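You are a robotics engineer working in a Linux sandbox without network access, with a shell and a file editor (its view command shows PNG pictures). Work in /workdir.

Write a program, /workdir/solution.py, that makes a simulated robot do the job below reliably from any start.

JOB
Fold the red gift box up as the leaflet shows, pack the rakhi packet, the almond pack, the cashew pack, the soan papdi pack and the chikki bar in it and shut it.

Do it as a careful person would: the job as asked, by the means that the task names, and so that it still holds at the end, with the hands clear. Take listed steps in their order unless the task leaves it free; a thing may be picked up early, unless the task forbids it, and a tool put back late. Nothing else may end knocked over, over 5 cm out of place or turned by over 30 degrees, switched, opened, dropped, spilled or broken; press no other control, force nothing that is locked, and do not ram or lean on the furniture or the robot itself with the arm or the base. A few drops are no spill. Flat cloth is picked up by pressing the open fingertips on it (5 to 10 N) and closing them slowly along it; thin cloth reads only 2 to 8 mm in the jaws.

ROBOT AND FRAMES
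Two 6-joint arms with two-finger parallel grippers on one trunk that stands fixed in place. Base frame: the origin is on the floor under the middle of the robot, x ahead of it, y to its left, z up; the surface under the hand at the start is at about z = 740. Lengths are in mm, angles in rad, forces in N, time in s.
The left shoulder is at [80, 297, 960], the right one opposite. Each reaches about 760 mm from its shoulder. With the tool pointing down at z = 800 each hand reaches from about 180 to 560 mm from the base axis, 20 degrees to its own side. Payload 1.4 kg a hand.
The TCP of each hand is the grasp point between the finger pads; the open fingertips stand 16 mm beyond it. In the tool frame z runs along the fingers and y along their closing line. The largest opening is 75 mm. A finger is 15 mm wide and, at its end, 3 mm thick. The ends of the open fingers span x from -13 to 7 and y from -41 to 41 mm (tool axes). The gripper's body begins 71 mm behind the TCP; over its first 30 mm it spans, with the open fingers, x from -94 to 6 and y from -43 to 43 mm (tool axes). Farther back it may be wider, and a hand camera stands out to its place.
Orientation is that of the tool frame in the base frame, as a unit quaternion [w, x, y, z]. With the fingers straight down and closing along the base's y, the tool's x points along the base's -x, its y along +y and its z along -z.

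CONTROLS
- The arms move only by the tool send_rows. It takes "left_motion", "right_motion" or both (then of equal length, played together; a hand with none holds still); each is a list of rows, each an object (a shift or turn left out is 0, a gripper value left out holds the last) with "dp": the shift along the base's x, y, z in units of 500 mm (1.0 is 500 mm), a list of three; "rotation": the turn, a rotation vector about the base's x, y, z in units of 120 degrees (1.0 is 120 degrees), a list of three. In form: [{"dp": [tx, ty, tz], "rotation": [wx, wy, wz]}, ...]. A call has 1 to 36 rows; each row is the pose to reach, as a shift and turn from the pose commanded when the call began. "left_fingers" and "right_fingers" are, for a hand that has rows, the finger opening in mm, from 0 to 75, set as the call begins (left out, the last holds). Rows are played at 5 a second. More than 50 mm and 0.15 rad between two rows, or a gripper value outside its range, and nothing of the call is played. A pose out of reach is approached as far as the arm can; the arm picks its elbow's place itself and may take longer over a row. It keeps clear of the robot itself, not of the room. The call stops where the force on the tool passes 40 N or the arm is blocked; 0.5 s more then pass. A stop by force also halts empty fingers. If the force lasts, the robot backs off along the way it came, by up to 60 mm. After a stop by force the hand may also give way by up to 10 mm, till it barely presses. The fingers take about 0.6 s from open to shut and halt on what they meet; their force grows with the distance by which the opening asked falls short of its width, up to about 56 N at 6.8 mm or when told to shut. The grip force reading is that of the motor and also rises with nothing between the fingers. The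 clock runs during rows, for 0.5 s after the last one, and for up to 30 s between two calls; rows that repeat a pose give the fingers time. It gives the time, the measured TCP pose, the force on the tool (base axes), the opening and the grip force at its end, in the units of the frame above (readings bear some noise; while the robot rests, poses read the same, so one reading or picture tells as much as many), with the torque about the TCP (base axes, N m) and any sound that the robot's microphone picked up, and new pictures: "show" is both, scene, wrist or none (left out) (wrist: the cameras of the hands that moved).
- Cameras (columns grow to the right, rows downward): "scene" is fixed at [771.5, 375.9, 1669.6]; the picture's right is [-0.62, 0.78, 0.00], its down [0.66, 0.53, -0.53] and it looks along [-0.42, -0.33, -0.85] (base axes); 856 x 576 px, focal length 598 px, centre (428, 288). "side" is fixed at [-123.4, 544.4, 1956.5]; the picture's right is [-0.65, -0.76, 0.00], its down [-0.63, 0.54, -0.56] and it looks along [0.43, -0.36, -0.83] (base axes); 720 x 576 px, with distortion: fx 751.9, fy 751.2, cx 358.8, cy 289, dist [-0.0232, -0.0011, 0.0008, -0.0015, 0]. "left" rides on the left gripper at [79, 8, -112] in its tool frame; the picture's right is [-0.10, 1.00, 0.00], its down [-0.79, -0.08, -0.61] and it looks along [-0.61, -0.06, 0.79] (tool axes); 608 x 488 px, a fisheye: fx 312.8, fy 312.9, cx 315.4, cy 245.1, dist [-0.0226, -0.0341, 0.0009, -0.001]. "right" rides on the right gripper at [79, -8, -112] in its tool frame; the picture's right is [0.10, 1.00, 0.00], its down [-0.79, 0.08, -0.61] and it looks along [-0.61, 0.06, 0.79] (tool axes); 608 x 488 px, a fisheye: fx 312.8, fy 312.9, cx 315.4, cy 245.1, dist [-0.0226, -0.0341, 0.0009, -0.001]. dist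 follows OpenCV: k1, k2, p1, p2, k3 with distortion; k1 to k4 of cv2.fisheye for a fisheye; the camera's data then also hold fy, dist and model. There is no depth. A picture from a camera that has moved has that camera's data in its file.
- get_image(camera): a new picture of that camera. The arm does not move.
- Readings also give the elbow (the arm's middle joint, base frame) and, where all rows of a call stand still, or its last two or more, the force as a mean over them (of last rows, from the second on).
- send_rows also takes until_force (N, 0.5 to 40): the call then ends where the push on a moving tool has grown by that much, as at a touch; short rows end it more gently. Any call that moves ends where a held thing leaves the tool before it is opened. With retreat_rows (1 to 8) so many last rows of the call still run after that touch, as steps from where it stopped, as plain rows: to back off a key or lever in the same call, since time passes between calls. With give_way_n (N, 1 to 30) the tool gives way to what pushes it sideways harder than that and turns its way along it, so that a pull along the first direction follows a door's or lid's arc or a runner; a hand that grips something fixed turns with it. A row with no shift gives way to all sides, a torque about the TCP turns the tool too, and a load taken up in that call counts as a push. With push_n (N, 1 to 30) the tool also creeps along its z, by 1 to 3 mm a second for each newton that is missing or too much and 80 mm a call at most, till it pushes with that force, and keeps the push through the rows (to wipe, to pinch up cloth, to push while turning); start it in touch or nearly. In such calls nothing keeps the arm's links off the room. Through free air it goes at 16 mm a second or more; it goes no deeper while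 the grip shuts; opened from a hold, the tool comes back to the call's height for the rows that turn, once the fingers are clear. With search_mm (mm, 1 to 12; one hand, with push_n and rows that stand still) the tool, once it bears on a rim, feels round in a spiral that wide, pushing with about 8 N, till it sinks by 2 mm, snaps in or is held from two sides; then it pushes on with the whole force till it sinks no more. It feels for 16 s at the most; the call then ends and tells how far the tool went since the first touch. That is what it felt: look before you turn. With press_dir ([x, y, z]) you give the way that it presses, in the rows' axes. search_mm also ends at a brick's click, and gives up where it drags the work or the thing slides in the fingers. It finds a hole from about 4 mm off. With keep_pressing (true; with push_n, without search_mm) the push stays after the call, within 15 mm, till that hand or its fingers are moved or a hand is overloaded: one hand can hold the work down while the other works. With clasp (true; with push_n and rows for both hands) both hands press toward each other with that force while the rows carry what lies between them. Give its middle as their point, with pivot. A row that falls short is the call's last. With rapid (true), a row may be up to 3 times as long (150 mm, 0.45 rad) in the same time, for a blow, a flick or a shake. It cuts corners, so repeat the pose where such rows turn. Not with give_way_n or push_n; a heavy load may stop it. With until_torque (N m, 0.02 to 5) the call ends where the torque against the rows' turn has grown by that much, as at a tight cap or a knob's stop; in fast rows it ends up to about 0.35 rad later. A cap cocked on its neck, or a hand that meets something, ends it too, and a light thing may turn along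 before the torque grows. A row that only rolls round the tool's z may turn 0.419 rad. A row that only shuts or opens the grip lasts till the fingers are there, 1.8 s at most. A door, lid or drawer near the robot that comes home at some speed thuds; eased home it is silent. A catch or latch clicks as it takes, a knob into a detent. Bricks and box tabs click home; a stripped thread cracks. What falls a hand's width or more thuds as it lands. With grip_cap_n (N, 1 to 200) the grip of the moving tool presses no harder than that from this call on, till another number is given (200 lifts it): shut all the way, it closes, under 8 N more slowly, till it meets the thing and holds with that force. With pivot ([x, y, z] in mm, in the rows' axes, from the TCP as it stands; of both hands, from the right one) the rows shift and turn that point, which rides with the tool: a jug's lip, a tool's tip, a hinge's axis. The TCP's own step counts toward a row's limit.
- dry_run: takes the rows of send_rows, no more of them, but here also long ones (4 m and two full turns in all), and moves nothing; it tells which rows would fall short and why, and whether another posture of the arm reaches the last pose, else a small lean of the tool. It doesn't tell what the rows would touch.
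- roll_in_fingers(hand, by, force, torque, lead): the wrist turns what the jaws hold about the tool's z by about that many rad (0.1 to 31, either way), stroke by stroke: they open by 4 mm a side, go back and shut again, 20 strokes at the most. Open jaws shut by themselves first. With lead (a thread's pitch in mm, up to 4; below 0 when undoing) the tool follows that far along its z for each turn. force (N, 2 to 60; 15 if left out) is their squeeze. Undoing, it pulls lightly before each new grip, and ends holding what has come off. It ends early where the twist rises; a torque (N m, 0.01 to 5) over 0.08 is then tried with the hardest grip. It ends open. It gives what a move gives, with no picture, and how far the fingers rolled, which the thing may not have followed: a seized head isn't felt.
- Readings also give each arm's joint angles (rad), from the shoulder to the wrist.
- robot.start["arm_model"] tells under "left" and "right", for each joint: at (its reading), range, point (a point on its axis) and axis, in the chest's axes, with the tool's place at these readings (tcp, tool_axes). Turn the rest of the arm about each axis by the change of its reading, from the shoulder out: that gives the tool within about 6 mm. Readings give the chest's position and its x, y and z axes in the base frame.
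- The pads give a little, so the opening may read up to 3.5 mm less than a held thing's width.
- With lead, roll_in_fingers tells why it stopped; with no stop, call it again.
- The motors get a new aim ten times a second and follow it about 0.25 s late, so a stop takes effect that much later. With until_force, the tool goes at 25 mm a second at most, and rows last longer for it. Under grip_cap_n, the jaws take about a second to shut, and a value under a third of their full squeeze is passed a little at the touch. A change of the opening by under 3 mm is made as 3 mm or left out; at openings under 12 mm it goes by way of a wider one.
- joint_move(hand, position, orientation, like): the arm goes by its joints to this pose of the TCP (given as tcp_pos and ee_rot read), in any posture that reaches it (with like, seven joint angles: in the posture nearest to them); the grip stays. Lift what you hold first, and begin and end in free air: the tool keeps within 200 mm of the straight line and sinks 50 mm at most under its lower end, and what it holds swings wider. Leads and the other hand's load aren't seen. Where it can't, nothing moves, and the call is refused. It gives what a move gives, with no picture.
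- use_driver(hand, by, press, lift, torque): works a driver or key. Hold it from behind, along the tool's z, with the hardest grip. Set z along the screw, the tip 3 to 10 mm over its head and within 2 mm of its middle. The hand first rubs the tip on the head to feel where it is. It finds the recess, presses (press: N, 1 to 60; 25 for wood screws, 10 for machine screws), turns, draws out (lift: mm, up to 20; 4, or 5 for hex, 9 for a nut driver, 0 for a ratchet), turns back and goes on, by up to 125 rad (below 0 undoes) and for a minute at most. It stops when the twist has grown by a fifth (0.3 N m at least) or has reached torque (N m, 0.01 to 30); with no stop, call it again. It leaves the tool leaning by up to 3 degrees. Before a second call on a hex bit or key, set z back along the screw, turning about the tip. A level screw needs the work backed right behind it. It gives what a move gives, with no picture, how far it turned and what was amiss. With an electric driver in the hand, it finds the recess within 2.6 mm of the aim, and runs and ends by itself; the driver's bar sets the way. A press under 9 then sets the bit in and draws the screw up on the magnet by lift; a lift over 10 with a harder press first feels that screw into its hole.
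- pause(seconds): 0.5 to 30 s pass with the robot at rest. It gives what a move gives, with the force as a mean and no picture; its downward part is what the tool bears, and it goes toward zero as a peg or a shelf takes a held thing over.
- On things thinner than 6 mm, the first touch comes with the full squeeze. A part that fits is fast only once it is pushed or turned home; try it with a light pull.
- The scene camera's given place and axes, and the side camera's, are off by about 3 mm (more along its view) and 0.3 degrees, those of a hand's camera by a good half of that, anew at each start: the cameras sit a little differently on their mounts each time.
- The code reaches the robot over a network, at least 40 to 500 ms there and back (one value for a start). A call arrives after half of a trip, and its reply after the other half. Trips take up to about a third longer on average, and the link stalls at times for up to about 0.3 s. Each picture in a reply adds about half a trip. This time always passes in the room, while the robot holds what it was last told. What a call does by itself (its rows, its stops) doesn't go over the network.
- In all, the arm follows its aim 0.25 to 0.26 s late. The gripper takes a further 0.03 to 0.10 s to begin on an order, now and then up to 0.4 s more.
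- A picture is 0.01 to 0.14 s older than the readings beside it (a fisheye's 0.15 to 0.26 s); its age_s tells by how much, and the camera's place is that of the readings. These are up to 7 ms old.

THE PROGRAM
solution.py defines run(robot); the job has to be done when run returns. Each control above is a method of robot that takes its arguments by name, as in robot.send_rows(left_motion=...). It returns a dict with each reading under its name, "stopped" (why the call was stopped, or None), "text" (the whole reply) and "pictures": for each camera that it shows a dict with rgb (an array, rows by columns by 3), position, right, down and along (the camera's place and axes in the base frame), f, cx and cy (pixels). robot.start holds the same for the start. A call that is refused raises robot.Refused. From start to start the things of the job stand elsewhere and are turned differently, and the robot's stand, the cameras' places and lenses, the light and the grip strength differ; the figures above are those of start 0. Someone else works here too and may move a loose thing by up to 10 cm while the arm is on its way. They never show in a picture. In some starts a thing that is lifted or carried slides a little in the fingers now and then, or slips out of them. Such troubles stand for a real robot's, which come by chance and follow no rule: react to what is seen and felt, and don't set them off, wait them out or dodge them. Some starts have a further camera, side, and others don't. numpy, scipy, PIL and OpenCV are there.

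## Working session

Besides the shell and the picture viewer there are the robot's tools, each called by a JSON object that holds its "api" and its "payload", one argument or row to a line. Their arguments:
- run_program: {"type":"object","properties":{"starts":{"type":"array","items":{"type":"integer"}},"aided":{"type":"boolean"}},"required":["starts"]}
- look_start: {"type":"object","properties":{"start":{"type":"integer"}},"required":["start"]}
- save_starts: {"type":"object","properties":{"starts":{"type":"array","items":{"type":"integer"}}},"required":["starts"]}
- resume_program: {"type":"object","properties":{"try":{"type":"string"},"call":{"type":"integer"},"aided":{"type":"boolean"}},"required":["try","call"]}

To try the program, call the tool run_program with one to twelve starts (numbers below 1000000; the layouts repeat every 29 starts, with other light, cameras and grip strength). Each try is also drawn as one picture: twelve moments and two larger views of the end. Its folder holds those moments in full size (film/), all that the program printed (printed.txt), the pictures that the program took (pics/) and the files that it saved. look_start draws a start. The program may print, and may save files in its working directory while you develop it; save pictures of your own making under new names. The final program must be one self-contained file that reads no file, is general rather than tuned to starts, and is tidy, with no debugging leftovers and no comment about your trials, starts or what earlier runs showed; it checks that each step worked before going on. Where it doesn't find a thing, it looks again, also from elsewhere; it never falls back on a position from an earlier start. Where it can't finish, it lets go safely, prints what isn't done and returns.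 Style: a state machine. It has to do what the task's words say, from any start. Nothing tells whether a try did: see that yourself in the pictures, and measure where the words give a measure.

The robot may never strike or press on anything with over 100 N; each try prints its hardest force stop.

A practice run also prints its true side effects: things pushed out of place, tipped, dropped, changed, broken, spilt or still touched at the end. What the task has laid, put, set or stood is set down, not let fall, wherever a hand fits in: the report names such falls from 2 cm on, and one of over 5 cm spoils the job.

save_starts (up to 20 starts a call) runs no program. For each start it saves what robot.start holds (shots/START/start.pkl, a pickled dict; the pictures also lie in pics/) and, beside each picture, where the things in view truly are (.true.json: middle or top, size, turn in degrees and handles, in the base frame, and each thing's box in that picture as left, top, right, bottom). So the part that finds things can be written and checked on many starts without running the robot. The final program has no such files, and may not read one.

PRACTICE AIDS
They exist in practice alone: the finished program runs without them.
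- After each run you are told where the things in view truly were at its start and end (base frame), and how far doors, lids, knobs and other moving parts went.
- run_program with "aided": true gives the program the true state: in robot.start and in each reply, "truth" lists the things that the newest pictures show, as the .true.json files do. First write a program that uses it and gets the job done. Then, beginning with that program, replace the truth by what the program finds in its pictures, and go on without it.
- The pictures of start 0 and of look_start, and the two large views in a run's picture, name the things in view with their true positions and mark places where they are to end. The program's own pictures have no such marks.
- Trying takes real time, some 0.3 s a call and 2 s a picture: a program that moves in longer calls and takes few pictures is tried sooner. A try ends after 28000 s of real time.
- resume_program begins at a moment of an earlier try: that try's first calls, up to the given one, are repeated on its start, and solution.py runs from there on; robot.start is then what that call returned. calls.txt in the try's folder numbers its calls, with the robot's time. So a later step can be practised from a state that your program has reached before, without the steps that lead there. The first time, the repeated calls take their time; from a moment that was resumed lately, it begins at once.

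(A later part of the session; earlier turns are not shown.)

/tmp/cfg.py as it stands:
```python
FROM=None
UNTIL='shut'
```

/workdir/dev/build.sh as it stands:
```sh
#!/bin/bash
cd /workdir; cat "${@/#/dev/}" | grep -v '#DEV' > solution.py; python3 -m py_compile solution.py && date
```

```bash
cd /workdir/src; ls -la; wc -l *.py; cat b.sh build.sh
```

```text
total 132
drwxr-xr-x 2 agent agent  4096 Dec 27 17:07 .
drwxr-xr-x 9 agent agent  4096 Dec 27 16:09 ..
-rw-r--r-- 1 agent agent  5996 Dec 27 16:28 a_kin.py
-rwxr-xr-x 1 agent agent   268 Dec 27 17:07 b.sh
-rw-r--r-- 1 agent agent  3136 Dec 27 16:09 b_cam.py
-rwxr-xr-x 1 agent agent   201 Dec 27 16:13 build.sh
-rw-r--r-- 1 agent agent  5737 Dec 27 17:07 c_carton.py
-rw-r--r-- 1 agent agent  8931 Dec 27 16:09 d_track.py
-rw-r--r-- 1 agent agent  2146 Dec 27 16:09 dv.py
-rw-r--r-- 1 agent agent 13552 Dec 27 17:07 e_arms.py
-rw-r--r-- 1 agent agent  6764 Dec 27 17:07 f_plan.py
-rw-r--r-- 1 agent agent  9783 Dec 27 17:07 g_steps.py
-rw-r--r-- 1 agent agent 12221 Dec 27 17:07 h_fold.py
-rw-r--r-- 1 agent agent  1792 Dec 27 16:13 mock.py
-rw-r--r-- 1 agent agent  1257 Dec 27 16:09 t1.py
-rw-r--r-- 1 agent agent   714 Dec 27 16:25 t2.py
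-rw-r--r-- 1 agent agent   803 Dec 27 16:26 t3.py
-rw-r--r-- 1 agent agent  1781 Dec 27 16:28 t4.py
-rw-r--r-- 1 agent agent  1636 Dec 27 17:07 x1.py
-rw-r--r-- 1 agent agent   701 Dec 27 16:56 x2.py
-rw-r--r-- 1 agent agent  4005 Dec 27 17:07 x_dev.py
  174 a_kin.py
   71 b_cam.py
  127 c_carton.py
  183 d_track.py
   35 dv.py
  295 e_arms.py
  148 f_plan.py
  187 g_steps.py
  219 h_fold.py
   24 mock.py
   22 t1.py
   14 t2.py
   15 t3.py
   31 t4.py
   26 x1.py
   11 x2.py
   54 x_dev.py
 1636 total
#!/bin/bash
# ./b.sh UNTIL [run ck]
cd /workdir/src; if [ -n "$2" ]; then echo "FROM=('$2','$3')"; grep "CHECKPOINT $3 " ../runs/$2/out.txt | cut -c1-30 >&2; else echo "FROM=None"; fi > /tmp/cfg.py; echo "UNTIL='$1'" >> /tmp/cfg.py; ./build.sh /tmp/cfg.py ${X:-x1.py}
#!/bin/bash
# dev build: ./build.sh x1.py
cd /workdir/src; cat [a-k]_*.py x_dev.py "$@" | grep -v '^from [a-z]_[a-z]* import' > /workdir/solution.py; python3 -m py_compile /workdir/solution.py && date
```

```bash
cd /workdir/src; cat a_kin.py b_cam.py c_carton.py
```

```text
"""Folds the gift box up from its flat blank, packs the five gifts in it and shuts it."""
import heapq
from itertools import product

import cv2
import numpy as np
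from scipy.spatial.distance import cdist
from scipy.spatial.transform import Rotation

# ---------------------------------------------------------------- geometry

X, Y, Z = np.eye(3)
rad, deg = np.radians, np.degrees
TABLE = 740.0
CROSS = np.array([np.cross(np.eye(3), axis).ravel() for axis in np.eye(3)])


def norm(v):
    return np.linalg.norm(v, axis=-1)


def unit(v):
    return v / (norm(v)[..., None] + 1e-12)


def wrap(a):
    return (a + np.pi) % (2 * np.pi) - np.pi


def skew(v):
    return (v @ CROSS).reshape(*np.shape(v), 3)


def spin(v):
    """Rotation matrices of rotation vectors."""
    a = norm(v)[..., None, None] + 1e-12
    k = skew(v) / a
    return np.eye(3) + np.sin(a) * k + (1 - np.cos(a)) * k @ k


def about(axis, a):
    return spin(np.asarray(a, float)[..., None] * axis)


def rotvec(R):
    return Rotation.from_matrix(R).as_rotvec()


def flip(R):
    return np.swapaxes(R, -1, -2)


def apply(R, v):
    return (R @ np.asarray(v, float)[..., None])[..., 0]


def frame(p, R=np.eye(3), point=np.zeros(3)):
    """The poses (4 x 4) with axes R that bring their own point to p."""
    p = np.asarray(p, float) - apply(R, point)
    T = np.zeros((*p.shape[:-1], 4, 4))
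    T[..., :3, :3], T[..., :3, 3], T[..., 3, 3] = R, p, 1
    return T


def place(T, point):
    return apply(T[..., :3, :3], point) + T[..., :3, 3]


def local(T, p):
    return apply(flip(T[..., :3, :3]), p - T[..., :3, 3])


def shifted(T, by):
    return frame(T[..., :3, 3] + by, T[..., :3, :3])


def blend(A, B, t, point):
    """Poses between A and B along which the given tool point goes straight."""
    a, b = place(A, point), place(B, point)
    turn = rotvec(B[:3, :3] @ A[:3, :3].T)
    return frame(a + t[:, None] * (b - a), spin(t[:, None] * turn) @ A[:3, :3], point)


def apart(A, B):
    return norm(A[:3, 3] - B[:3, 3]), norm(rotvec(B[:3, :3] @ A[:3, :3].T))


# ---------------------------------------------------------------- the arms' build

HANDS = ("left", "right")
SIDE = {"left": 1, "right": -1}
DOWN = np.diag([-1.0, 1, -1])
FLANGE = np.array([[0.0, 0, 1], [0, 1, 0], [-1, 0, 0]])
WRIST = np.array([44.0, 0, 166.3])
TIP = np.array([1.0, 0, 16])
UPPER, FORE = 264.0, np.array([245.0, 0, 60])
LOW = np.array([-2.5, -1.536, -1.536, -1.536, -1.536, -2.059])
HIGH = np.array([2.5, 2.059, 1.483, 1.536, 1.536, 2.059])
STIFFNESS = np.array([80, 80, 80, 10.5, 10.5, 10.5]) * 900  # N mm a rad
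FRICTION_LAG = np.array([3, 10.5, 5, 4.3, 5, 4.6]) / 1000  # rad


def shoulder(hand):
    return np.array([60.0, 300 * SIDE[hand], 960])


def chain(hand, q):
    """The tool's pose, and a point on and the direction of each joint's axis."""
    R = about(Z, q[..., 0])
    start = shoulder(hand) + 20 * R[..., 0]
    axes = [R[..., 2]] + [R[..., 1]] * 3
    R = R @ about(Y, q[..., 1])
    elbow = start + UPPER * R[..., 2]
    R = R @ about(Y, q[..., 2])
    knuckle = elbow + R @ FORE
    R = R @ about(Y, q[..., 3])
    wrist = knuckle + 74 * R[..., 0]
    axes.append(R[..., 2])
    R = R @ about(Z, q[..., 4])
    axes.append(R[..., 0])
    R = R @ about(X, q[..., 5]) @ FLANGE
    points = [shoulder(hand) + 0 * start, start, elbow, knuckle, wrist, wrist]
    return frame(wrist + R @ WRIST, R), np.stack(points, -2), np.stack(axes, -2)


def solve_joints(hand, T):
    """Joint angles for tool poses, and how far (about rad) they stay from every limit."""
    w = place(T, -WRIST) - shoulder(hand)
    heading = np.arctan2(w[..., 1], w[..., 0])
    M = about(Z, -heading) @ T[..., :3, :3] @ FLANGE.T
    pitch = np.arctan2(-M[..., 2, 0], M[..., 0, 0])
    r = norm(w[..., :2]) - 20 - 74 * np.cos(pitch)
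    z = w[..., 2] + 74 * np.sin(pitch)
    fore, span = norm(FORE), np.hypot(r, z)
    bend = np.arccos(np.clip((span**2 - UPPER**2 - fore**2) / (2 * UPPER * fore), -1, 1))
    lift = np.arctan2(r, z) - np.arctan2(fore * np.sin(bend), UPPER + fore * np.cos(bend))
    elbow = bend - np.arctan2(FORE[0], FORE[2])
    q = np.stack([heading, lift, elbow, pitch - lift - elbow, np.arcsin(np.clip(M[..., 1, 0], -1, 1)),
                  np.arctan2(-M[..., 1, 2], M[..., 1, 1])], -1)
    return q, np.minimum(np.minimum(q - LOW, HIGH - q).min(-1), (UPPER + fore - 8 - span) / 100)


def read_joints(hand, reply):
    q, s = reply[hand + "_joint angles"], SIDE[hand]
    return np.array([-s * q[0], q[1], q[3] - np.pi / 2, q[4], s * (q[5] - np.pi / 2), -s * q[6]])


def read_pose(hand, reply):
    R = Rotation.from_quat(np.roll(reply[hand + "_ee_rot"], -1)).as_matrix()
    return frame(reply[hand + "_tcp_pos"], R)


# Balls (x, z, radius in the tool frame) that fill a finger, the fingertip first.
FINGER = np.array([(0.5, 12, 4), (1, 0, 5), (-13, 2, 4), (0, -14, 6), (-14, -12, 6), (-27, -12, 5), (-1, -31, 8),
                   (-21, -29, 8), (-42, -28, 7), (-4, -52, 11), (-31, -50, 11), (-59, -42, 9), (-80, -56, 12)], float)
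PALM = [(x, y, -91, 21) for x in (-74, -44, -14) for y in (-23, 0, 23)]
PALM += [(-44, 0, -128, 40), (-44, 0, -166, 40), (15, 0, -128, 14), (45, 0, -128, 14)]
TIP_BALLS = 6


def balls(hand, q, opening):
    """Centres and radii of balls that fill the arm; the first TIP_BALLS are the ends of the fingers."""
    T, points, axes = chain(hand, q)
    own = [(x, s * (opening / 2 + 0.7 * r), z, r) for x, z, r in FINGER for s in (1, -1)]
    own = np.array(own + PALM + [(79, 8 * SIDE[hand], -114, 23)])
    centres = [place(T[..., None, :, :], own[:, :3]), points[..., 4:5, :] + axes[..., 4:5, :] * [[30], [56]]]
    radii = [own[:, 3], [36, 34]]
    for joint, count, radius in ((4, 2, 40), (3, 5, 46), (2, 4, 50)):
        a, b = points[..., joint, None, :], points[..., joint - 1, None, :]
        centres.append(a + (b - a) * np.linspace(0, 1, count + 1)[1:, None])
        radii.append([radius] * count)
    return np.concatenate(centres, -2), np.concatenate(radii)


from a_kin import *  #DEV
# ---------------------------------------------------------------- cameras


class View:
    """One picture with its lens, and its camera's pose (x right, y down, z ahead)."""

    def __init__(self, name, picture):
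        self.name, self.rgb = name, picture["rgb"]
        self.fisheye = picture.get("model") == "fisheye"
        self.focal = np.array([picture["f"], picture.get("fy", picture["f"])])
        self.centre = np.array([picture["cx"], picture["cy"]])
        self.dist = np.array(picture.get("dist", np.zeros(5)), float)
        axes = np.array([picture["right"], picture["down"], picture["along"]], float).T
        self.told = self.pose = frame(picture["position"], Rotation.from_matrix(axes).as_matrix())
        self.smooth = cv2.GaussianBlur(self.rgb.astype("f4"), (0, 0), 0.7)

    @property
    def eye(self):
        return self.pose[:3, 3]

    def distort(self, x, y):
        k1, k2, p1, p2, k3 = self.dist
        r2 = x * x + y * y
        s = 1 + r2 * (k1 + r2 * (k2 + r2 * k3))
        return np.stack([x * s + 2 * p1 * x * y + p2 * (r2 + 2 * x * x),
                         y * s + 2 * p2 * x * y + p1 * (r2 + 2 * y * y)], -1)

    def fisheye_gain(self, angle):
        return 1 + sum(k * angle ** (2 * i + 2) for i, k in enumerate(self.dist))

    def project(self, points):
        q = (points - self.eye) @ self.pose[:3, :3]
        if self.fisheye:
            angle = np.minimum(np.arctan2(norm(q[..., :2]), q[..., 2]), 1.3)
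            xy = unit(q[..., :2]) * (angle * self.fisheye_gain(angle))[..., None]
        else:
            depth = np.maximum(q[..., 2], 0.7 * norm(q[..., :2]) + 1e-6)
            xy = self.distort(q[..., 0] / depth, q[..., 1] / depth)
        return xy * self.focal + self.centre

    def rays(self, pixels):
        xy = (pixels - self.centre) / self.focal
        if self.fisheye:
            angle = norm(xy)
            for _ in range(5):
                angle = np.minimum(norm(xy) / self.fisheye_gain(angle), 1.3)
            q = np.concatenate([unit(xy) * np.sin(angle)[..., None], np.cos(angle)[..., None]], -1)
        else:
            flat = xy
            for _ in range(4):
                flat = flat + xy - self.distort(flat[..., 0], flat[..., 1])
            q = unit(np.concatenate([flat, np.ones_like(flat[..., :1])], -1))
        return q @ self.pose[:3, :3].T

    def shows(self, pixels, border=5):
        inside = ((pixels > border) & (pixels < np.array(self.rgb.shape[1::-1]) - border)).all(-1)
        return inside & (norm((pixels - self.centre) / self.focal) < 0.955) if self.fisheye else inside

    def sample(self, pixels):
        uv = (pixels - 0.5).astype("f4")
        return cv2.remap(self.smooth, uv[..., 0], uv[..., 1], cv2.INTER_LINEAR, borderMode=cv2.BORDER_REPLICATE)

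    def behind(self, points, centres, radii):
        """Which of the points lie behind one of the balls."""
        way, to = points - self.eye, centres - self.eye
        along = unit(way) @ to.T
        miss = (to**2).sum(1) - along**2
        return ((miss < radii**2) & (along > 0) & (along - radii < norm(way)[:, None])).any(1)


from b_cam import *  #DEV
# ---------------------------------------------------------------- the carton
# Box frame: origin on the table under the middle of the floor, y toward the lid.

CARD = 2.8
WALL = 53.1


def mirrored(half):
    return half + [(-x, y) for x, y in half[::-1]]


def cut_blank():
    """For each panel: its parent, its outline, the middle of its crease and the way from there to its free edge."""
    tab = [(39.5, -198.3), (40.5, -201.3), (71.5, -201.3), (72.5, -198.3)]
    panels = {
        "floor": (None, mirrored([(101.5, -86.6), (101.5, 86.5)]), None, None),
        "front": ("floor", mirrored([(102.5, -139.7), (102.5, -86.6)]), (0, -86.6), (0, -1)),
        "top": ("front", mirrored([(99, -146.4), (99.5, -139.7)]), (0, -139.7), (0, -1)),
        "inner": ("top", mirrored(tab + [(96, -198.3), (99, -146.4)]), (0, -146.4), (0, -1)),
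        "back": ("floor", mirrored([(101.3, 86.5), (101.3, 139.5)]), (0, 86.5), (0, 1)),
        "lid": ("back", mirrored([(97.2, 139.5), (97.2, 302.7)]), (0, 139.5), (0, 1)),
        "flap": ("lid", mirrored([(93, 302.7), (80.5, 347.6)]), (0, 302.7), (0, 1)),
    }
    side = [(101.5, -83.3), (154.7, -83.3), (154.7, 83.3), (101.5, 83.3)]
    ear = [(105, 83.3), (152.8, 83.3), (152.8, 124), (143.3, 143.6), (105, 143.6)]
    wing = [(97.2, 146), (104, 147.3), (112, 152.3), (121, 160.5), (131, 174), (142.2, 195), (142.2, 278.5),
            (97.2, 296.5)]
    for s, sign in ((1, "+"), (-1, "-")):
        panels["side" + sign] = ("floor", np.multiply(side, (s, 1)), (s * 101.5, 0), (s, 0))
        for e, name in ((-1, "fore"), (1, "aft")):
            panels[name + sign] = ("side" + sign, np.multiply(ear, (s, e)), (s * 128.9, e * 83.3), (0, e))
        panels["wing" + sign] = ("lid", np.multiply(wing, (s, 1)), (s * 97.2, 236), (s, 0))
    return panels


class Panel:
    def __init__(self, name, parent, outline, crease, way):
        self.name, self.parent, self.outline = name, parent, np.array(outline, float)
        low, high = self.outline.min(0), self.outline.max(0)
        self.middle, self.half = np.append((low + high) / 2, 0), np.append(high - low, CARD) / 2
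        self.mask = np.zeros((1200, 700), "u1")
        cv2.fillPoly(self.mask, [np.round((self.outline + [175, 220]) * 32).astype("i4")], 1, shift=4)
        if parent:
            way = np.append(way, 0.0)
            self.crease = frame(np.append(crease, 0), np.c_[way, np.cross(Z, way), Z])
            self.length = ((self.outline - crease) @ way[:2]).max() - 3 * (name == "inner")  # less its tabs

    def covers(self, points):
        i = np.clip(np.round((points[:, :2] + [175, 220]) * 2), 0, [699, 1199]).astype(int)
        return self.mask[i[:, 1], i[:, 0]] > 0


PANELS = {name: Panel(name, *data) for name, data in cut_blank().items()}
NAMES = list(PANELS)
FOLDS = NAMES[1:]
SLOT = np.array([(39.5, -82.2), (39.5, -77.6), (72.5, -77.6), (72.5, -82.2)])


def lineage(name):
    return [name] + lineage(PANELS[name].parent) if name else []


def family(name):
    return [other for other in NAMES if name in lineage(other)]


def cut_edges(step=5.0):
    """Points along the blank's cut edges: panel number, place, outward normal."""
    rows = []
    loops = [(i, panel.outline, 1) for i, panel in enumerate(PANELS.values())]
    for i, loop, outward in loops + [(0, SLOT * (s, 1), -1) for s in (1, -1)]:
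        after = np.roll(loop, -1, 0)
        hand = outward * np.sign(np.sum(loop[:, 0] * after[:, 1] - loop[:, 1] * after[:, 0]))
        for a, b in zip(loop, after):
            count = int(norm(b - a) / step)
            normal = unit(b - a)[::-1] * (hand, -hand)
            rows += [(i, *(a + (b - a) * (k + 0.5) / count), 0, *normal, 0) for k in range(count)]
    rows = np.array(rows)
    beyond = rows[:, 1:4] + rows[:, 4:]
    free = ~np.any([p.covers(beyond) & (rows[:, 0] != i) for i, p in enumerate(PANELS.values())], 0)
    return rows[free, 0].astype(int), rows[free, 1:4], rows[free, 4:]


EDGE_PANEL, EDGE_POINT, EDGE_NORMAL = cut_edges()
MOVES_WITH = np.array([[fold in lineage(name) for fold in FOLDS] for name in NAMES])


def panel_frames(box, angles):
    """For each panel the pose that takes its points on the flat blank into the room."""
    frames = {"floor": shifted(box, Z * CARD / 2)}
    for name in FOLDS:
        crease = PANELS[name].crease
        fold = frame(crease[:3, 3], about(crease[:3, 1], -angles[name]), crease[:3, 3])
        frames[name] = frames[PANELS[name].parent] @ fold
    return frames


def card_depth(frames, eye, rays):
    """How far each ray goes till it meets the carton."""
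    depth = np.full(len(rays), np.inf)
    for name, T in frames.items():
        start, way = local(T, eye), rays @ T[:3, :3]
        face = np.sign(start[2]) * CARD / 2
        t = np.clip((face - start[2]) / np.where(abs(way[:, 2]) < 1e-6, 1e-6, way[:, 2]), -1, 1e4)
        meets = (t > 0) & (t < depth) & PANELS[name].covers(start + way * t[:, None])
        depth[meets] = t[meets]
    return depth


def rest_angle(folded):
    """Where a crease springs back to after it has been folded that far."""
    return 0.58 * np.maximum(folded - rad(12), 0)


def crease_moment(name, angle, rest):
    """What it takes (N mm) to hold a crease at an angle; a side bears on its ears when it is folded far over."""
    width = 2 * abs(PANELS[name].crease[:3, 1]) @ PANELS[name].half
    strain = np.clip(angle - np.maximum(rest, rest_angle(angle)), 0, None) + rad(7)
    return width * strain + ("side" in name) * 1750 * np.clip(angle - rad(136), 0, rad(24))


def panel_boxes(frames, names):
    """The panels as boxes: pose and half size."""
    return [(frames[name] @ frame(PANELS[name].middle), PANELS[name].half) for name in names]
```

```bash
cd /workdir/src; cat d_track.py e_arms.py
```

```text
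from c_carton import *  #DEV
# ---------------------------------------------------------------- tracking

POSE, ANGLES = slice(0, 3), slice(3, 17)
CAMERA = {"left": slice(17, 41), "right": slice(41, 65), "scene": slice(65, 71), "side": slice(71, 77)}
# A hand's errors: joint zeros, shift and tilt of its shoulder, its camera's mount, and what holds only nearby.
HAND_DOUBT = [0.02, 0.02, 0.02, 0.04, 0.04, 0.05] + [9] * 3 + [0.015] * 3 + [1.5] * 3 + [0.003] * 3
NEARBY_DOUBT = np.array([1.0] * 3 + [0.0035] * 3)
FIXED_DOUBT = [4] * 3 + [0.005] * 3


def error_basis(hand, q):
    """How the hand's first twelve errors shift and turn the tool; and the tool's pose as read."""
    T, points, axes = chain(hand, q)
    arms = T[..., None, :3, 3] - points
    joints = flip(np.concatenate([np.cross(axes, arms), axes], -1))
    mount = np.zeros_like(joints) + np.eye(6)
    mount[..., :3, 3:] = -skew(arms[..., 0, :])
    return np.concatenate([joints, mount], -1), T


def nudged(T, twist):
    return frame(T[..., :3, 3] + twist[..., :3], spin(twist[..., 3:]) @ T[..., :3, :3])


def find_red_edges(view, pixels, normals, reach):
    """Along each normal, how far off (px) red card ends, and whether it does so clearly."""
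    steps = np.arange(-reach.max() - 4, reach.max() + 4.01, 0.5)
    lines = pixels[:, None] + normals[:, None] * steps[:, None]
    across = normals[:, None, ::-1] * (1, -1)
    colour = sum(view.sample(lines + k * across) for k in (-2.5, 0, 2.5)) / 3
    excess = colour[..., 0] - colour[..., 1]
    red = np.clip(((colour[..., 0] - colour[..., 1:].max(-1)) / (colour[..., 0] + 12) - 0.2) / 0.2, 0, 1)
    red[~view.shows(lines, 1)] = np.nan
    i = np.arange(8, len(steps) - 8)
    score = np.mean([red[:, i - k] for k in range(2, 8)], 0) - np.min([red[:, i + k] for k in range(1, 6)], 0)
    score += 0.1 * (excess[:, i - 2] - excess[:, i + 2]) / (abs(excess[:, i - 4]) + 10)
    score -= 0.2 * abs(steps[i]) / reach[:, None] + 9 * (abs(steps[i]) > reach[:, None])
    score = np.nan_to_num(score, nan=-1)
    j = i[score.argmax(1)]
    profile = np.take_along_axis(excess, j[:, None] + np.arange(-7, 8), 1)
    inside = profile[:, :3].mean(1, keepdims=True)
    profile[:, 7:] = np.minimum.accumulate(profile[:, 7:], 1)
    share = np.clip((profile - profile[:, -1:]) / np.maximum(inside - profile[:, -1:], 1), 0, 1)
    return steps[j] + (share.sum(1) - 7.5) / 2, score.max(1) > 0.45


class Tracker:
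    """A Kalman filter over the carton's pose and folds and the errors of hands and cameras, fed by card edges."""

    def __init__(self):
        doubt = [1, 1, 1] + [0.01] * 14 + (HAND_DOUBT + list(NEARBY_DOUBT)) * 2 + FIXED_DOUBT * 2
        self.x, self.cov = np.zeros(len(doubt)), np.diag(np.square(doubt))
        self.seen_at = {hand: np.zeros(6) for hand in HANDS}

    @property
    def box(self):
        return frame([*self.x[:2], TABLE], about(Z, self.x[2]))

    @property
    def angles(self):
        return dict(zip(FOLDS, self.x[ANGLES]))

    def frames(self, **angles):
        return panel_frames(self.box, {**self.angles, **angles})

    def assume(self, index, value, doubt):
        self.x[index], self.cov[index, :], self.cov[:, index] = value, 0, 0
        self.cov[index, index] = np.square(doubt)

    def assume_fold(self, name, angle, doubt):
        self.assume(3 + FOLDS.index(name), angle, doubt)

    def fold_doubt(self, name):
        return np.sqrt(self.cov.diagonal()[3 + FOLDS.index(name)])

    def loosen(self, shift, folds=rad(0.5)):
        """The carton may have moved by about that many mm."""
        self.cov[range(17), range(17)] += np.square([shift, shift, shift / 150] + [folds] * 14)

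    def nearness(self, hand, q):
        return np.exp(-((q - self.seen_at[hand]) ** 2).sum(-1) / 0.5)

    def hand_error(self, hand, q):
        basis, T = error_basis(hand, q)
        errors = self.x[CAMERA[hand]]
        return basis @ errors[:12] + self.nearness(hand, q)[..., None] * errors[18:], T

    def true_pose(self, hand, q):
        twist, T = self.hand_error(hand, q)
        return nudged(T, twist)

    def joints(self, hand, T):
        """The joint readings at which the tool truly stands at T, and their margin."""
        q, margin = solve_joints(hand, T)
        for _ in range(2):
            q, margin = solve_joints(hand, nudged(T, -self.hand_error(hand, q)[0]))
        return q, margin

    def aim(self, view):
        """Corrects the view's pose; returns how its shift and turn depend on its camera's errors."""
        errors = self.x[CAMERA[view.name]]
        if view.name not in HANDS:
            view.pose = nudged(view.told, errors)
            return np.eye(6)
        basis, T = error_basis(view.name, view.q)
        mount, lever = np.kron(np.eye(2), T[:3, :3]), np.eye(6)
        lever[:3, 3:] = -skew(view.told[:3, 3] - T[:3, 3])
        view.pose = self.true_pose(view.name, view.q) @ np.linalg.inv(T) @ nudged(view.told, mount @ errors[12:18])
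        return np.hstack([lever @ basis, mount, lever])

    def edges(self, view, hiding):
        """The red faces' borders that the view should show: panel, point, pixel, normal, pixels a mm."""
        frames = self.frames()
        T = np.array(list(frames.values()))[EDGE_PANEL]
        sight = local(T, view.eye) - EDGE_POINT
        own = EDGE_POINT + np.sign(sight[:, 2:]) * Z * CARD / 2
        points = place(T, own)
        pixels = view.project(points)
        slope = np.stack([view.project(points + axis) - pixels for axis in (X, Y, Z)], -1)
        normals = unit(apply(slope @ T[:, :3, :3], np.cross(EDGE_NORMAL, Z))[:, ::-1] * (1, -1))
        outward = (apply(slope @ T[:, :3, :3], EDGE_NORMAL) * normals).sum(1)
        normals *= np.sign(outward)[:, None]
        slope = apply(flip(slope), normals)
        cut_width = -(slope * T[:, :3, 2]).sum(1) * np.sign(sight[:, 2]) * CARD
        good = view.shows(pixels) & (abs(outward) > 0.14) & ~view.behind(points, *hiding)
        good &= card_depth(frames, view.eye, unit(points - view.eye)) > norm(sight) - 4
        clear = np.all([np.isinf(card_depth(frames, view.eye, view.rays(pixels + k * normals))) for k in (2, 4)], 0)
        good &= clear | (cut_width > 2.5)
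        return EDGE_PANEL[good], own[good], pixels[good], normals[good], slope[good]

    def sensitivity(self, view, panel, own, slope):
        """The edge points in the room, and how their pixels move with the state."""
        frames = self.frames()
        points = place(np.array(list(frames.values()))[panel], own)
        J = np.zeros((len(points), len(self.x)))
        J[:, :2], J[:, 2] = slope[:, :2], np.cross(points - self.box[:3, 3], slope)[:, 2]
        creases = np.array([frames[name] @ PANELS[name].crease for name in FOLDS])
        levers = np.cross(points[:, None] - creases[:, :3, 3], slope[:, None])
        J[:, ANGLES] = -(levers * creases[:, :3, 1]).sum(-1) * MOVES_WITH[panel]
        camera = self.aim(view)
        J[:, CAMERA[view.name]] = -np.hstack([slope, np.cross(points - view.eye, slope)]) @ camera
        return points, J

    def move_on(self, hand, q):
        """Errors that held only near the last picture's posture fade."""
        keep, i = self.nearness(hand, q), np.arange(CAMERA[hand].stop - 6, CAMERA[hand].stop)
        self.x[i] *= keep
        self.cov[i] *= keep
        self.cov[:, i] *= keep
        self.cov[i, i] += (1.05 - keep**2) * NEARBY_DOUBT**2
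        self.seen_at[hand] = q

    def see(self, view, hiding):
        """Fits the state to a picture; returns the share of the expected edge points that were found."""
        if view.name in HANDS:
            self.move_on(view.name, view.q)
        prior, information, share, cov = self.x.copy(), np.linalg.inv(self.cov), 0.0, self.cov
        for limit in (45, 24, 12, 6, 3, 3):
            self.aim(view)
            panel, own, pixels, normals, slope = self.edges(view, hiding(view))
            if len(panel) < 10:
                return 0.0
            J = self.sensitivity(view, panel, own, slope)[1]
            reach = np.clip(2 + 2.5 * np.sqrt(((J @ self.cov) * J).sum(1)), 3, limit)
            if reach.max() < limit / 2:
                continue
            offsets, found = find_red_edges(view, pixels, normals, reach)
            target = (pixels * normals).sum(1) + offsets
            noise = np.maximum(0.7, reach / 4)
            for _ in range(3):
                points, J = self.sensitivity(view, panel, own, slope)
                miss = target - (view.project(points) * normals).sum(1)
                weight = found / (noise**2 + miss**2) / 4
                cov = np.linalg.inv(information + (J.T * weight) @ J)
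                self.x += cov @ (J.T @ (weight * miss) - information @ (self.x - prior))
            share = np.mean(found & (abs(miss) < 1.5))
        self.cov = (cov + cov.T) / 2
        self.aim(view)
        view.fit = panel, pixels, normals, offsets, found  #DEV
        return share


from d_track import *  #DEV
# ---------------------------------------------------------------- moving the arms

NO_FORCE = np.zeros(3)
SHELF = frame([40, 0, 860]), np.array([140, 415, 36])
TRUNK = frame([0, 0, 1200]), np.array([90, 150, 330])


class Trouble(Exception):
    """A step could not be done as planned."""


def load_offset(hand, q, force, tip):
    """How far the soft joints must be told beyond q for the tool point to push with that force; and its share of
    the most that the arm may trail its command."""
    T, points, axes = chain(hand, q)
    levers = np.cross(axes, place(T, tip)[..., None, :] - points)
    offset = apply(levers, force) / STIFFNESS
    return offset, np.maximum(norm(apply(flip(levers), offset)) / 140, norm(apply(flip(axes), offset)) / 0.42)


class Arm:
    """One arm, moved in true poses: its errors, friction and softness are made up for."""

    def __init__(self, rig, hand):
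        self.rig, self.hand, self.tracker = rig, hand, rig.tracker
        self.reset()
        self.in_step = True

    def reset(self):
        """Takes the measured pose for the commanded one, till the next rest in free air tells better."""
        self.in_step = False
        self.sent = read_pose(self.hand, self.rig.reply)
        self.aim = self.wish = self.q
        self.push, self.tip, self.lag, self.trim = NO_FORCE, TIP, np.zeros(6), np.zeros(6)

    @property
    def q(self):
        return solve_joints(self.hand, read_pose(self.hand, self.rig.reply))[0]

    @property
    def pose(self):
        return self.tracker.true_pose(self.hand, self.q)

    @property
    def goal(self):
        return self.tracker.true_pose(self.hand, self.aim)

    @property
    def opening(self):
        return self.rig.reply[self.hand + "_gripper_width"]

    @property
    def squeeze(self):
        return self.rig.reply[self.hand + "_finger_force"]

    @property
    def force(self):
        return np.array(self.rig.reply[self.hand + "_contact_force"])

    @property
    def other(self):
        return self.rig.arms[1 - HANDS.index(self.hand)]

    def balls(self, poses=None, opening=None):
        q = solve_joints(self.hand, self.pose if poses is None else poses)[0]
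        return balls(self.hand, q, self.opening if opening is None else opening)

    def drive(self, q, forces, tip, rest=1, fingers=None, cap=None, look=False):
        """Plays a path of joint readings, with a push at the tool point; tells whether it ran to its end."""
        rows, last = [], self.sent
        offset, strain = load_offset(self.hand, q, forces, tip)
        for wish in q + self.trim + offset / np.maximum(strain, 1)[:, None]:
            self.lag = np.clip(self.lag + (wish - self.wish) / 0.002, -1, 1)
            self.wish = wish
            T = chain(self.hand, np.clip(wish + self.lag * FRICTION_LAG, LOW, HIGH))[0]
            count = int(np.max(np.divide(apart(last, T), (49, 0.147)))) + 1
            rows += list(blend(last, T, np.arange(1, count + 1) / count, np.zeros(3)))
            last = T
        rows += [last] * rest
        self.aim, self.push, self.tip = q[-1], np.broadcast_to(forces, (len(q), 3))[-1], tip
        for first in range(0, len(rows), 36):
            part = np.array(rows[first:first + 36])
            shifts = (part[:, :3, 3] - self.sent[:3, 3]) / 500
            turns = rotvec(part[:, :3, :3] @ self.sent[:3, :3].T) / rad(120)
            order = {self.hand + "_motion": [{"dp": s.tolist(), "rotation": t.tolist()} for s, t in zip(shifts, turns)]}
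            if fingers is not None and first == 0:
                order.update({self.hand + "_fingers": float(np.clip(fingers, 0, 75)), "grip_cap_n": cap or 200})
            if look and first + 36 >= len(rows):
                order["show"] = "wrist"
            self.sent = part[-1]
            reply = self.rig.call(self.rig.robot.send_rows, **order)
            if reply["stopped"] or "out of reach" in reply["text"]:
                log("STOP", self.hand, reply["stopped"], [l[:200] for l in reply["text"].split("\n") if "reach" in l])  #DEV
                self.reset()
                return False
        return True

    def glide(self, poses, forces=NO_FORCE, tip=TIP, step=30, turn=0.12, **how):
        """Moves through true poses, the tool point going straight from one to the next."""
        poses = np.reshape(poses, (-1, 4, 4))
        path, pushes, A, a = [], [], self.goal, self.push
        for B, b in zip(poses, np.broadcast_to(forces, (len(poses), 3))):
            count = int(max(norm(place(B, tip) - place(A, tip)) / step, apart(A, B)[1] / turn, norm(b - a) / (3 if norm(b) > norm(a) else 6))) + 1
            t = np.arange(1, count + 1) / count
            path.append(blend(A, B, t, tip))
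            pushes.append(a + t[:, None] * (b - a))
            A, a = B, b
        return self.drive(self.tracker.joints(self.hand, np.concatenate(path))[0], np.concatenate(pushes), tip, **how)

    def stay(self, rest=1, **how):
        return self.drive(self.aim[None], self.push, self.tip, rest, **how)

    def settle(self, within=2.0, tries=2):
        """Takes out what the arm, in free air, has come to rest off its goal."""
        for _ in range(tries):
            log("   settle", self.hand, place(self.pose, self.tip) - place(self.goal, self.tip), deg(self.q - self.aim))  #DEV
            if norm(place(self.pose, self.tip) - place(self.goal, self.tip)) < within:
                return
            miss = self.aim - self.q
            self.trim = self.trim + np.clip(miss, -0.02, 0.02) * (abs(miss) > 0.0025)
            self.stay(0)

    def approach(self, pose, tip=TIP):
        """Takes a close look from a pose just clear of the work, and comes to rest there exactly."""
        self.glide(pose, tip=tip, step=20, look=True)
        self.settle()

    def rise(self, by=70, **how):
        return self.glide(shifted(self.goal, Z * by), rest=int("look" in how), **how)

    def room(self, poses, opening, skip=(), tips=True, more=()):
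        """For each pose, the least gap (mm) between this arm and the things around."""
        centres, radii = self.balls(poses, opening)
        gap = (centres[..., TIP_BALLS:, 2] - radii[TIP_BALLS:]).min(-1) - TABLE + 4
        if not tips:
            centres, radii = centres[..., TIP_BALLS:, :], radii[TIP_BALLS:]
        for T, half in self.rig.solids(skip) + list(more):
            outside = np.maximum(abs((centres - T[:3, 3]) @ T[:3, :3]) - half, 0)
            gap = np.minimum(gap, (norm(outside) - radii).min(-1))
        return gap

    def gap_to(self, poses, opening, others):
        """For each pose, the least gap between this arm and the given balls."""
        (centres, radii), (far, far_radii) = self.balls(poses, opening), others
        far_radii = np.broadcast_to(far_radii, far.shape[:-1]).ravel()
        gaps = (cdist(centres.reshape(-1, 3), far.reshape(-1, 3)) - far_radii).min(1)
        return (gaps.reshape(centres.shape[:-1]) - radii).min(-1)

    def parking(self):
        side = SIDE[self.hand]
        return frame([310, 310 * side, 930], DOWN)

    def route(self, target, opening, start=None, others=None):
        """Joint postures that lead to the target without touching anything, or None."""
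        start = self.goal if start is None else start
        others = others or self.other.balls()

        def gaps(q):
            T = self.tracker.true_pose(self.hand, q)
            low = T[:, 2, 3] - TABLE - 20 - self.rig.load(self)
            return np.minimum.reduce([self.room(T, opening), self.gap_to(T, opening, others) - 4, low])

        ends = np.array([start, target])
        stops = [ends, self.parking()[None]] + [shifted(ends, Z * up + way) for up, way in DETOURS[self.hand]]
        nodes, margins = self.tracker.joints(self.hand, np.concatenate(stops))
        room = gaps(nodes)
        usable = [i for i in range(1, len(nodes)) if i == 1 or (margins[i] > 0.03 and room[i] > 12)]
        queue, reached = [(0.0, 0.0, [0])], set()
        while queue:
            _, spent, path = heapq.heappop(queue)
            i = path[-1]
            if i in reached:
                continue
            if len(path) > 1:
                a, b = nodes[path[-2]], nodes[i]
                t = np.linspace(0, 1, int(abs(b - a).max() / 0.05) + 3)
                needed = np.minimum(12, np.minimum(room[path[-2]] - 2 + 60 * t, room[i] - 2 + 60 * (1 - t)))
                if (gaps(a + (b - a) * t[:, None]) < needed).any():
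                    continue
            if i == 1:
                return nodes[path]
            reached.add(i)
            for j in usable:
                cost = spent + norm(nodes[j] - nodes[i]) + 0.2
                heapq.heappush(queue, (cost + norm(nodes[1] - nodes[j]), cost, path + [j]))
        return None

    def follow(self, nodes, **how):
        """Runs through joint postures at the pace that the rows allow."""
        path = []
        for a, b in zip(nodes, nodes[1:]):
            T = chain(self.hand, np.linspace(a, b, 9))[0]
            count = int(8 * max(np.max(np.divide(apart(A, B), (40, 0.135))) for A, B in zip(T, T[1:]))) + 1
            path.append(np.linspace(a, b, count + 1)[1:])
        self.trim = np.zeros(6)
        if not self.drive(np.concatenate(path), NO_FORCE, TIP, **how):
            raise Trouble(f"the {self.hand} arm was stopped on its way")
        if not self.in_step:
            self.fall_in_step()

    def fall_in_step(self):
        self.stay(2)
        wanted, got = chain(self.hand, self.aim)[0], read_pose(self.hand, self.rig.reply)
        log("resync", self.hand, got[:3, 3] - wanted[:3, 3])  #DEV
        self.sent = frame(self.sent[:3, 3] + got[:3, 3] - wanted[:3, 3], self.sent[:3, :3] @ wanted[:3, :3].T @ got[:3, :3])
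        self.in_step = True
        self.stay(0)

    def travel(self, target, opening=None, **how):
        """Goes to a pose in free air, sending the other arm away if it is in the way."""
        width = self.opening if opening is None else max(opening, self.opening)
        nodes = self.route(target, width) if self.gap_to(target, width, self.other.balls()) > 6 else None
        if nodes is None and not self.other.push.any():
            self.other.park()
            nodes = self.route(target, width)
        if nodes is None:
            raise Trouble(f"no free way for the {self.hand} arm")
        self.follow(nodes, **{"rest": 0, "fingers": opening, **how})

    def park(self):
        if apart(self.goal, self.parking())[0] > 30:
            nodes = self.route(self.parking(), self.opening)
            if nodes is None:
                raise Trouble(f"the {self.hand} arm cannot withdraw")
            self.follow(nodes, rest=0)


DETOURS = {hand: [(up, np.array([x, y * SIDE[hand], 0])) for up in (60, 130) for x, y in
                  ((0, 0), (-70, 0), (70, 0), (0, 100), (-60, 200), (60, 100))] for hand in HANDS}


class Rig:
    """The robot, what it knows of the scene, and the calls between the two."""

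    def __init__(self, robot):
        self.robot, self.reply = robot, robot.start
        self.tracker = Tracker()
        self.arms = [Arm(self, hand) for hand in HANDS]
        self.packs, self.furniture, self.carried = {}, [SHELF, TRUNK], {}
        self.share, self.table_edge = {}, 180.0

    def call(self, control, **order):
        reply = control(**order)
        self.reply = {**self.reply, **reply}
        record(self, order, reply)  #DEV
        for name, picture in (reply.get("pictures") or {}).items():
            self.see(self.view(name, picture))
        return reply

    def view(self, name, picture):
        view = View(name, picture)
        if name in HANDS:
            view.q = self.arms[HANDS.index(name)].q
        return view

    def see(self, view):
        self.share[view.name] = self.tracker.see(view, self.hiding)
        seen(self, view)  #DEV

    def snap(self, *names):
        for name in names:
            if name in self.robot.start["pictures"] or name in HANDS:
                self.call(self.robot.get_image, camera=name)

    def hiding(self, view):
        """Balls that cover what stands in front of the carton."""
        rows = []
        for arm in self.arms:
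            centres, radii = arm.balls()
            keep = norm(centres - view.eye) > radii + 12
            rows.append(np.c_[centres, radii + (4 if arm.hand == view.name else 8)][keep])
        for T, half in self.solids(NAMES, furniture=False):
            spots = np.array([(x, y, 0) for x in np.linspace(-0.8, 0.8, 5) for y in (-0.55, 0, 0.55)]) * half
            rows.append(np.c_[place(T, spots), np.full(len(spots), 18)])
        rows = np.vstack(rows)
        return rows[:, :3], rows[:, 3]

    def solids(self, skip=(), furniture=True):
        """Boxes (pose, half size) that the arms must not touch."""
        boxes = [(pack.pose, pack.size / 2) for name, pack in self.packs.items()
                 if name not in skip and name not in self.carried.values()]
        panels = panel_boxes(self.tracker.frames(), [name for name in NAMES if name not in skip])
        boxes += [(T, half) for T, half in panels if T[2, 3] + abs(T[2, :3]) @ half > TABLE + 9]
        return boxes + self.furniture * furniture

    def origin(self, crease):
        """The frame of a crease or (None) of the box."""
        return self.tracker.frames()[PANELS[crease].parent] @ PANELS[crease].crease if crease else self.tracker.box

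    def load(self, arm):
        """The extra height that an arm needs for what it carries."""
        return 15 if arm.hand in self.carried else 0
```

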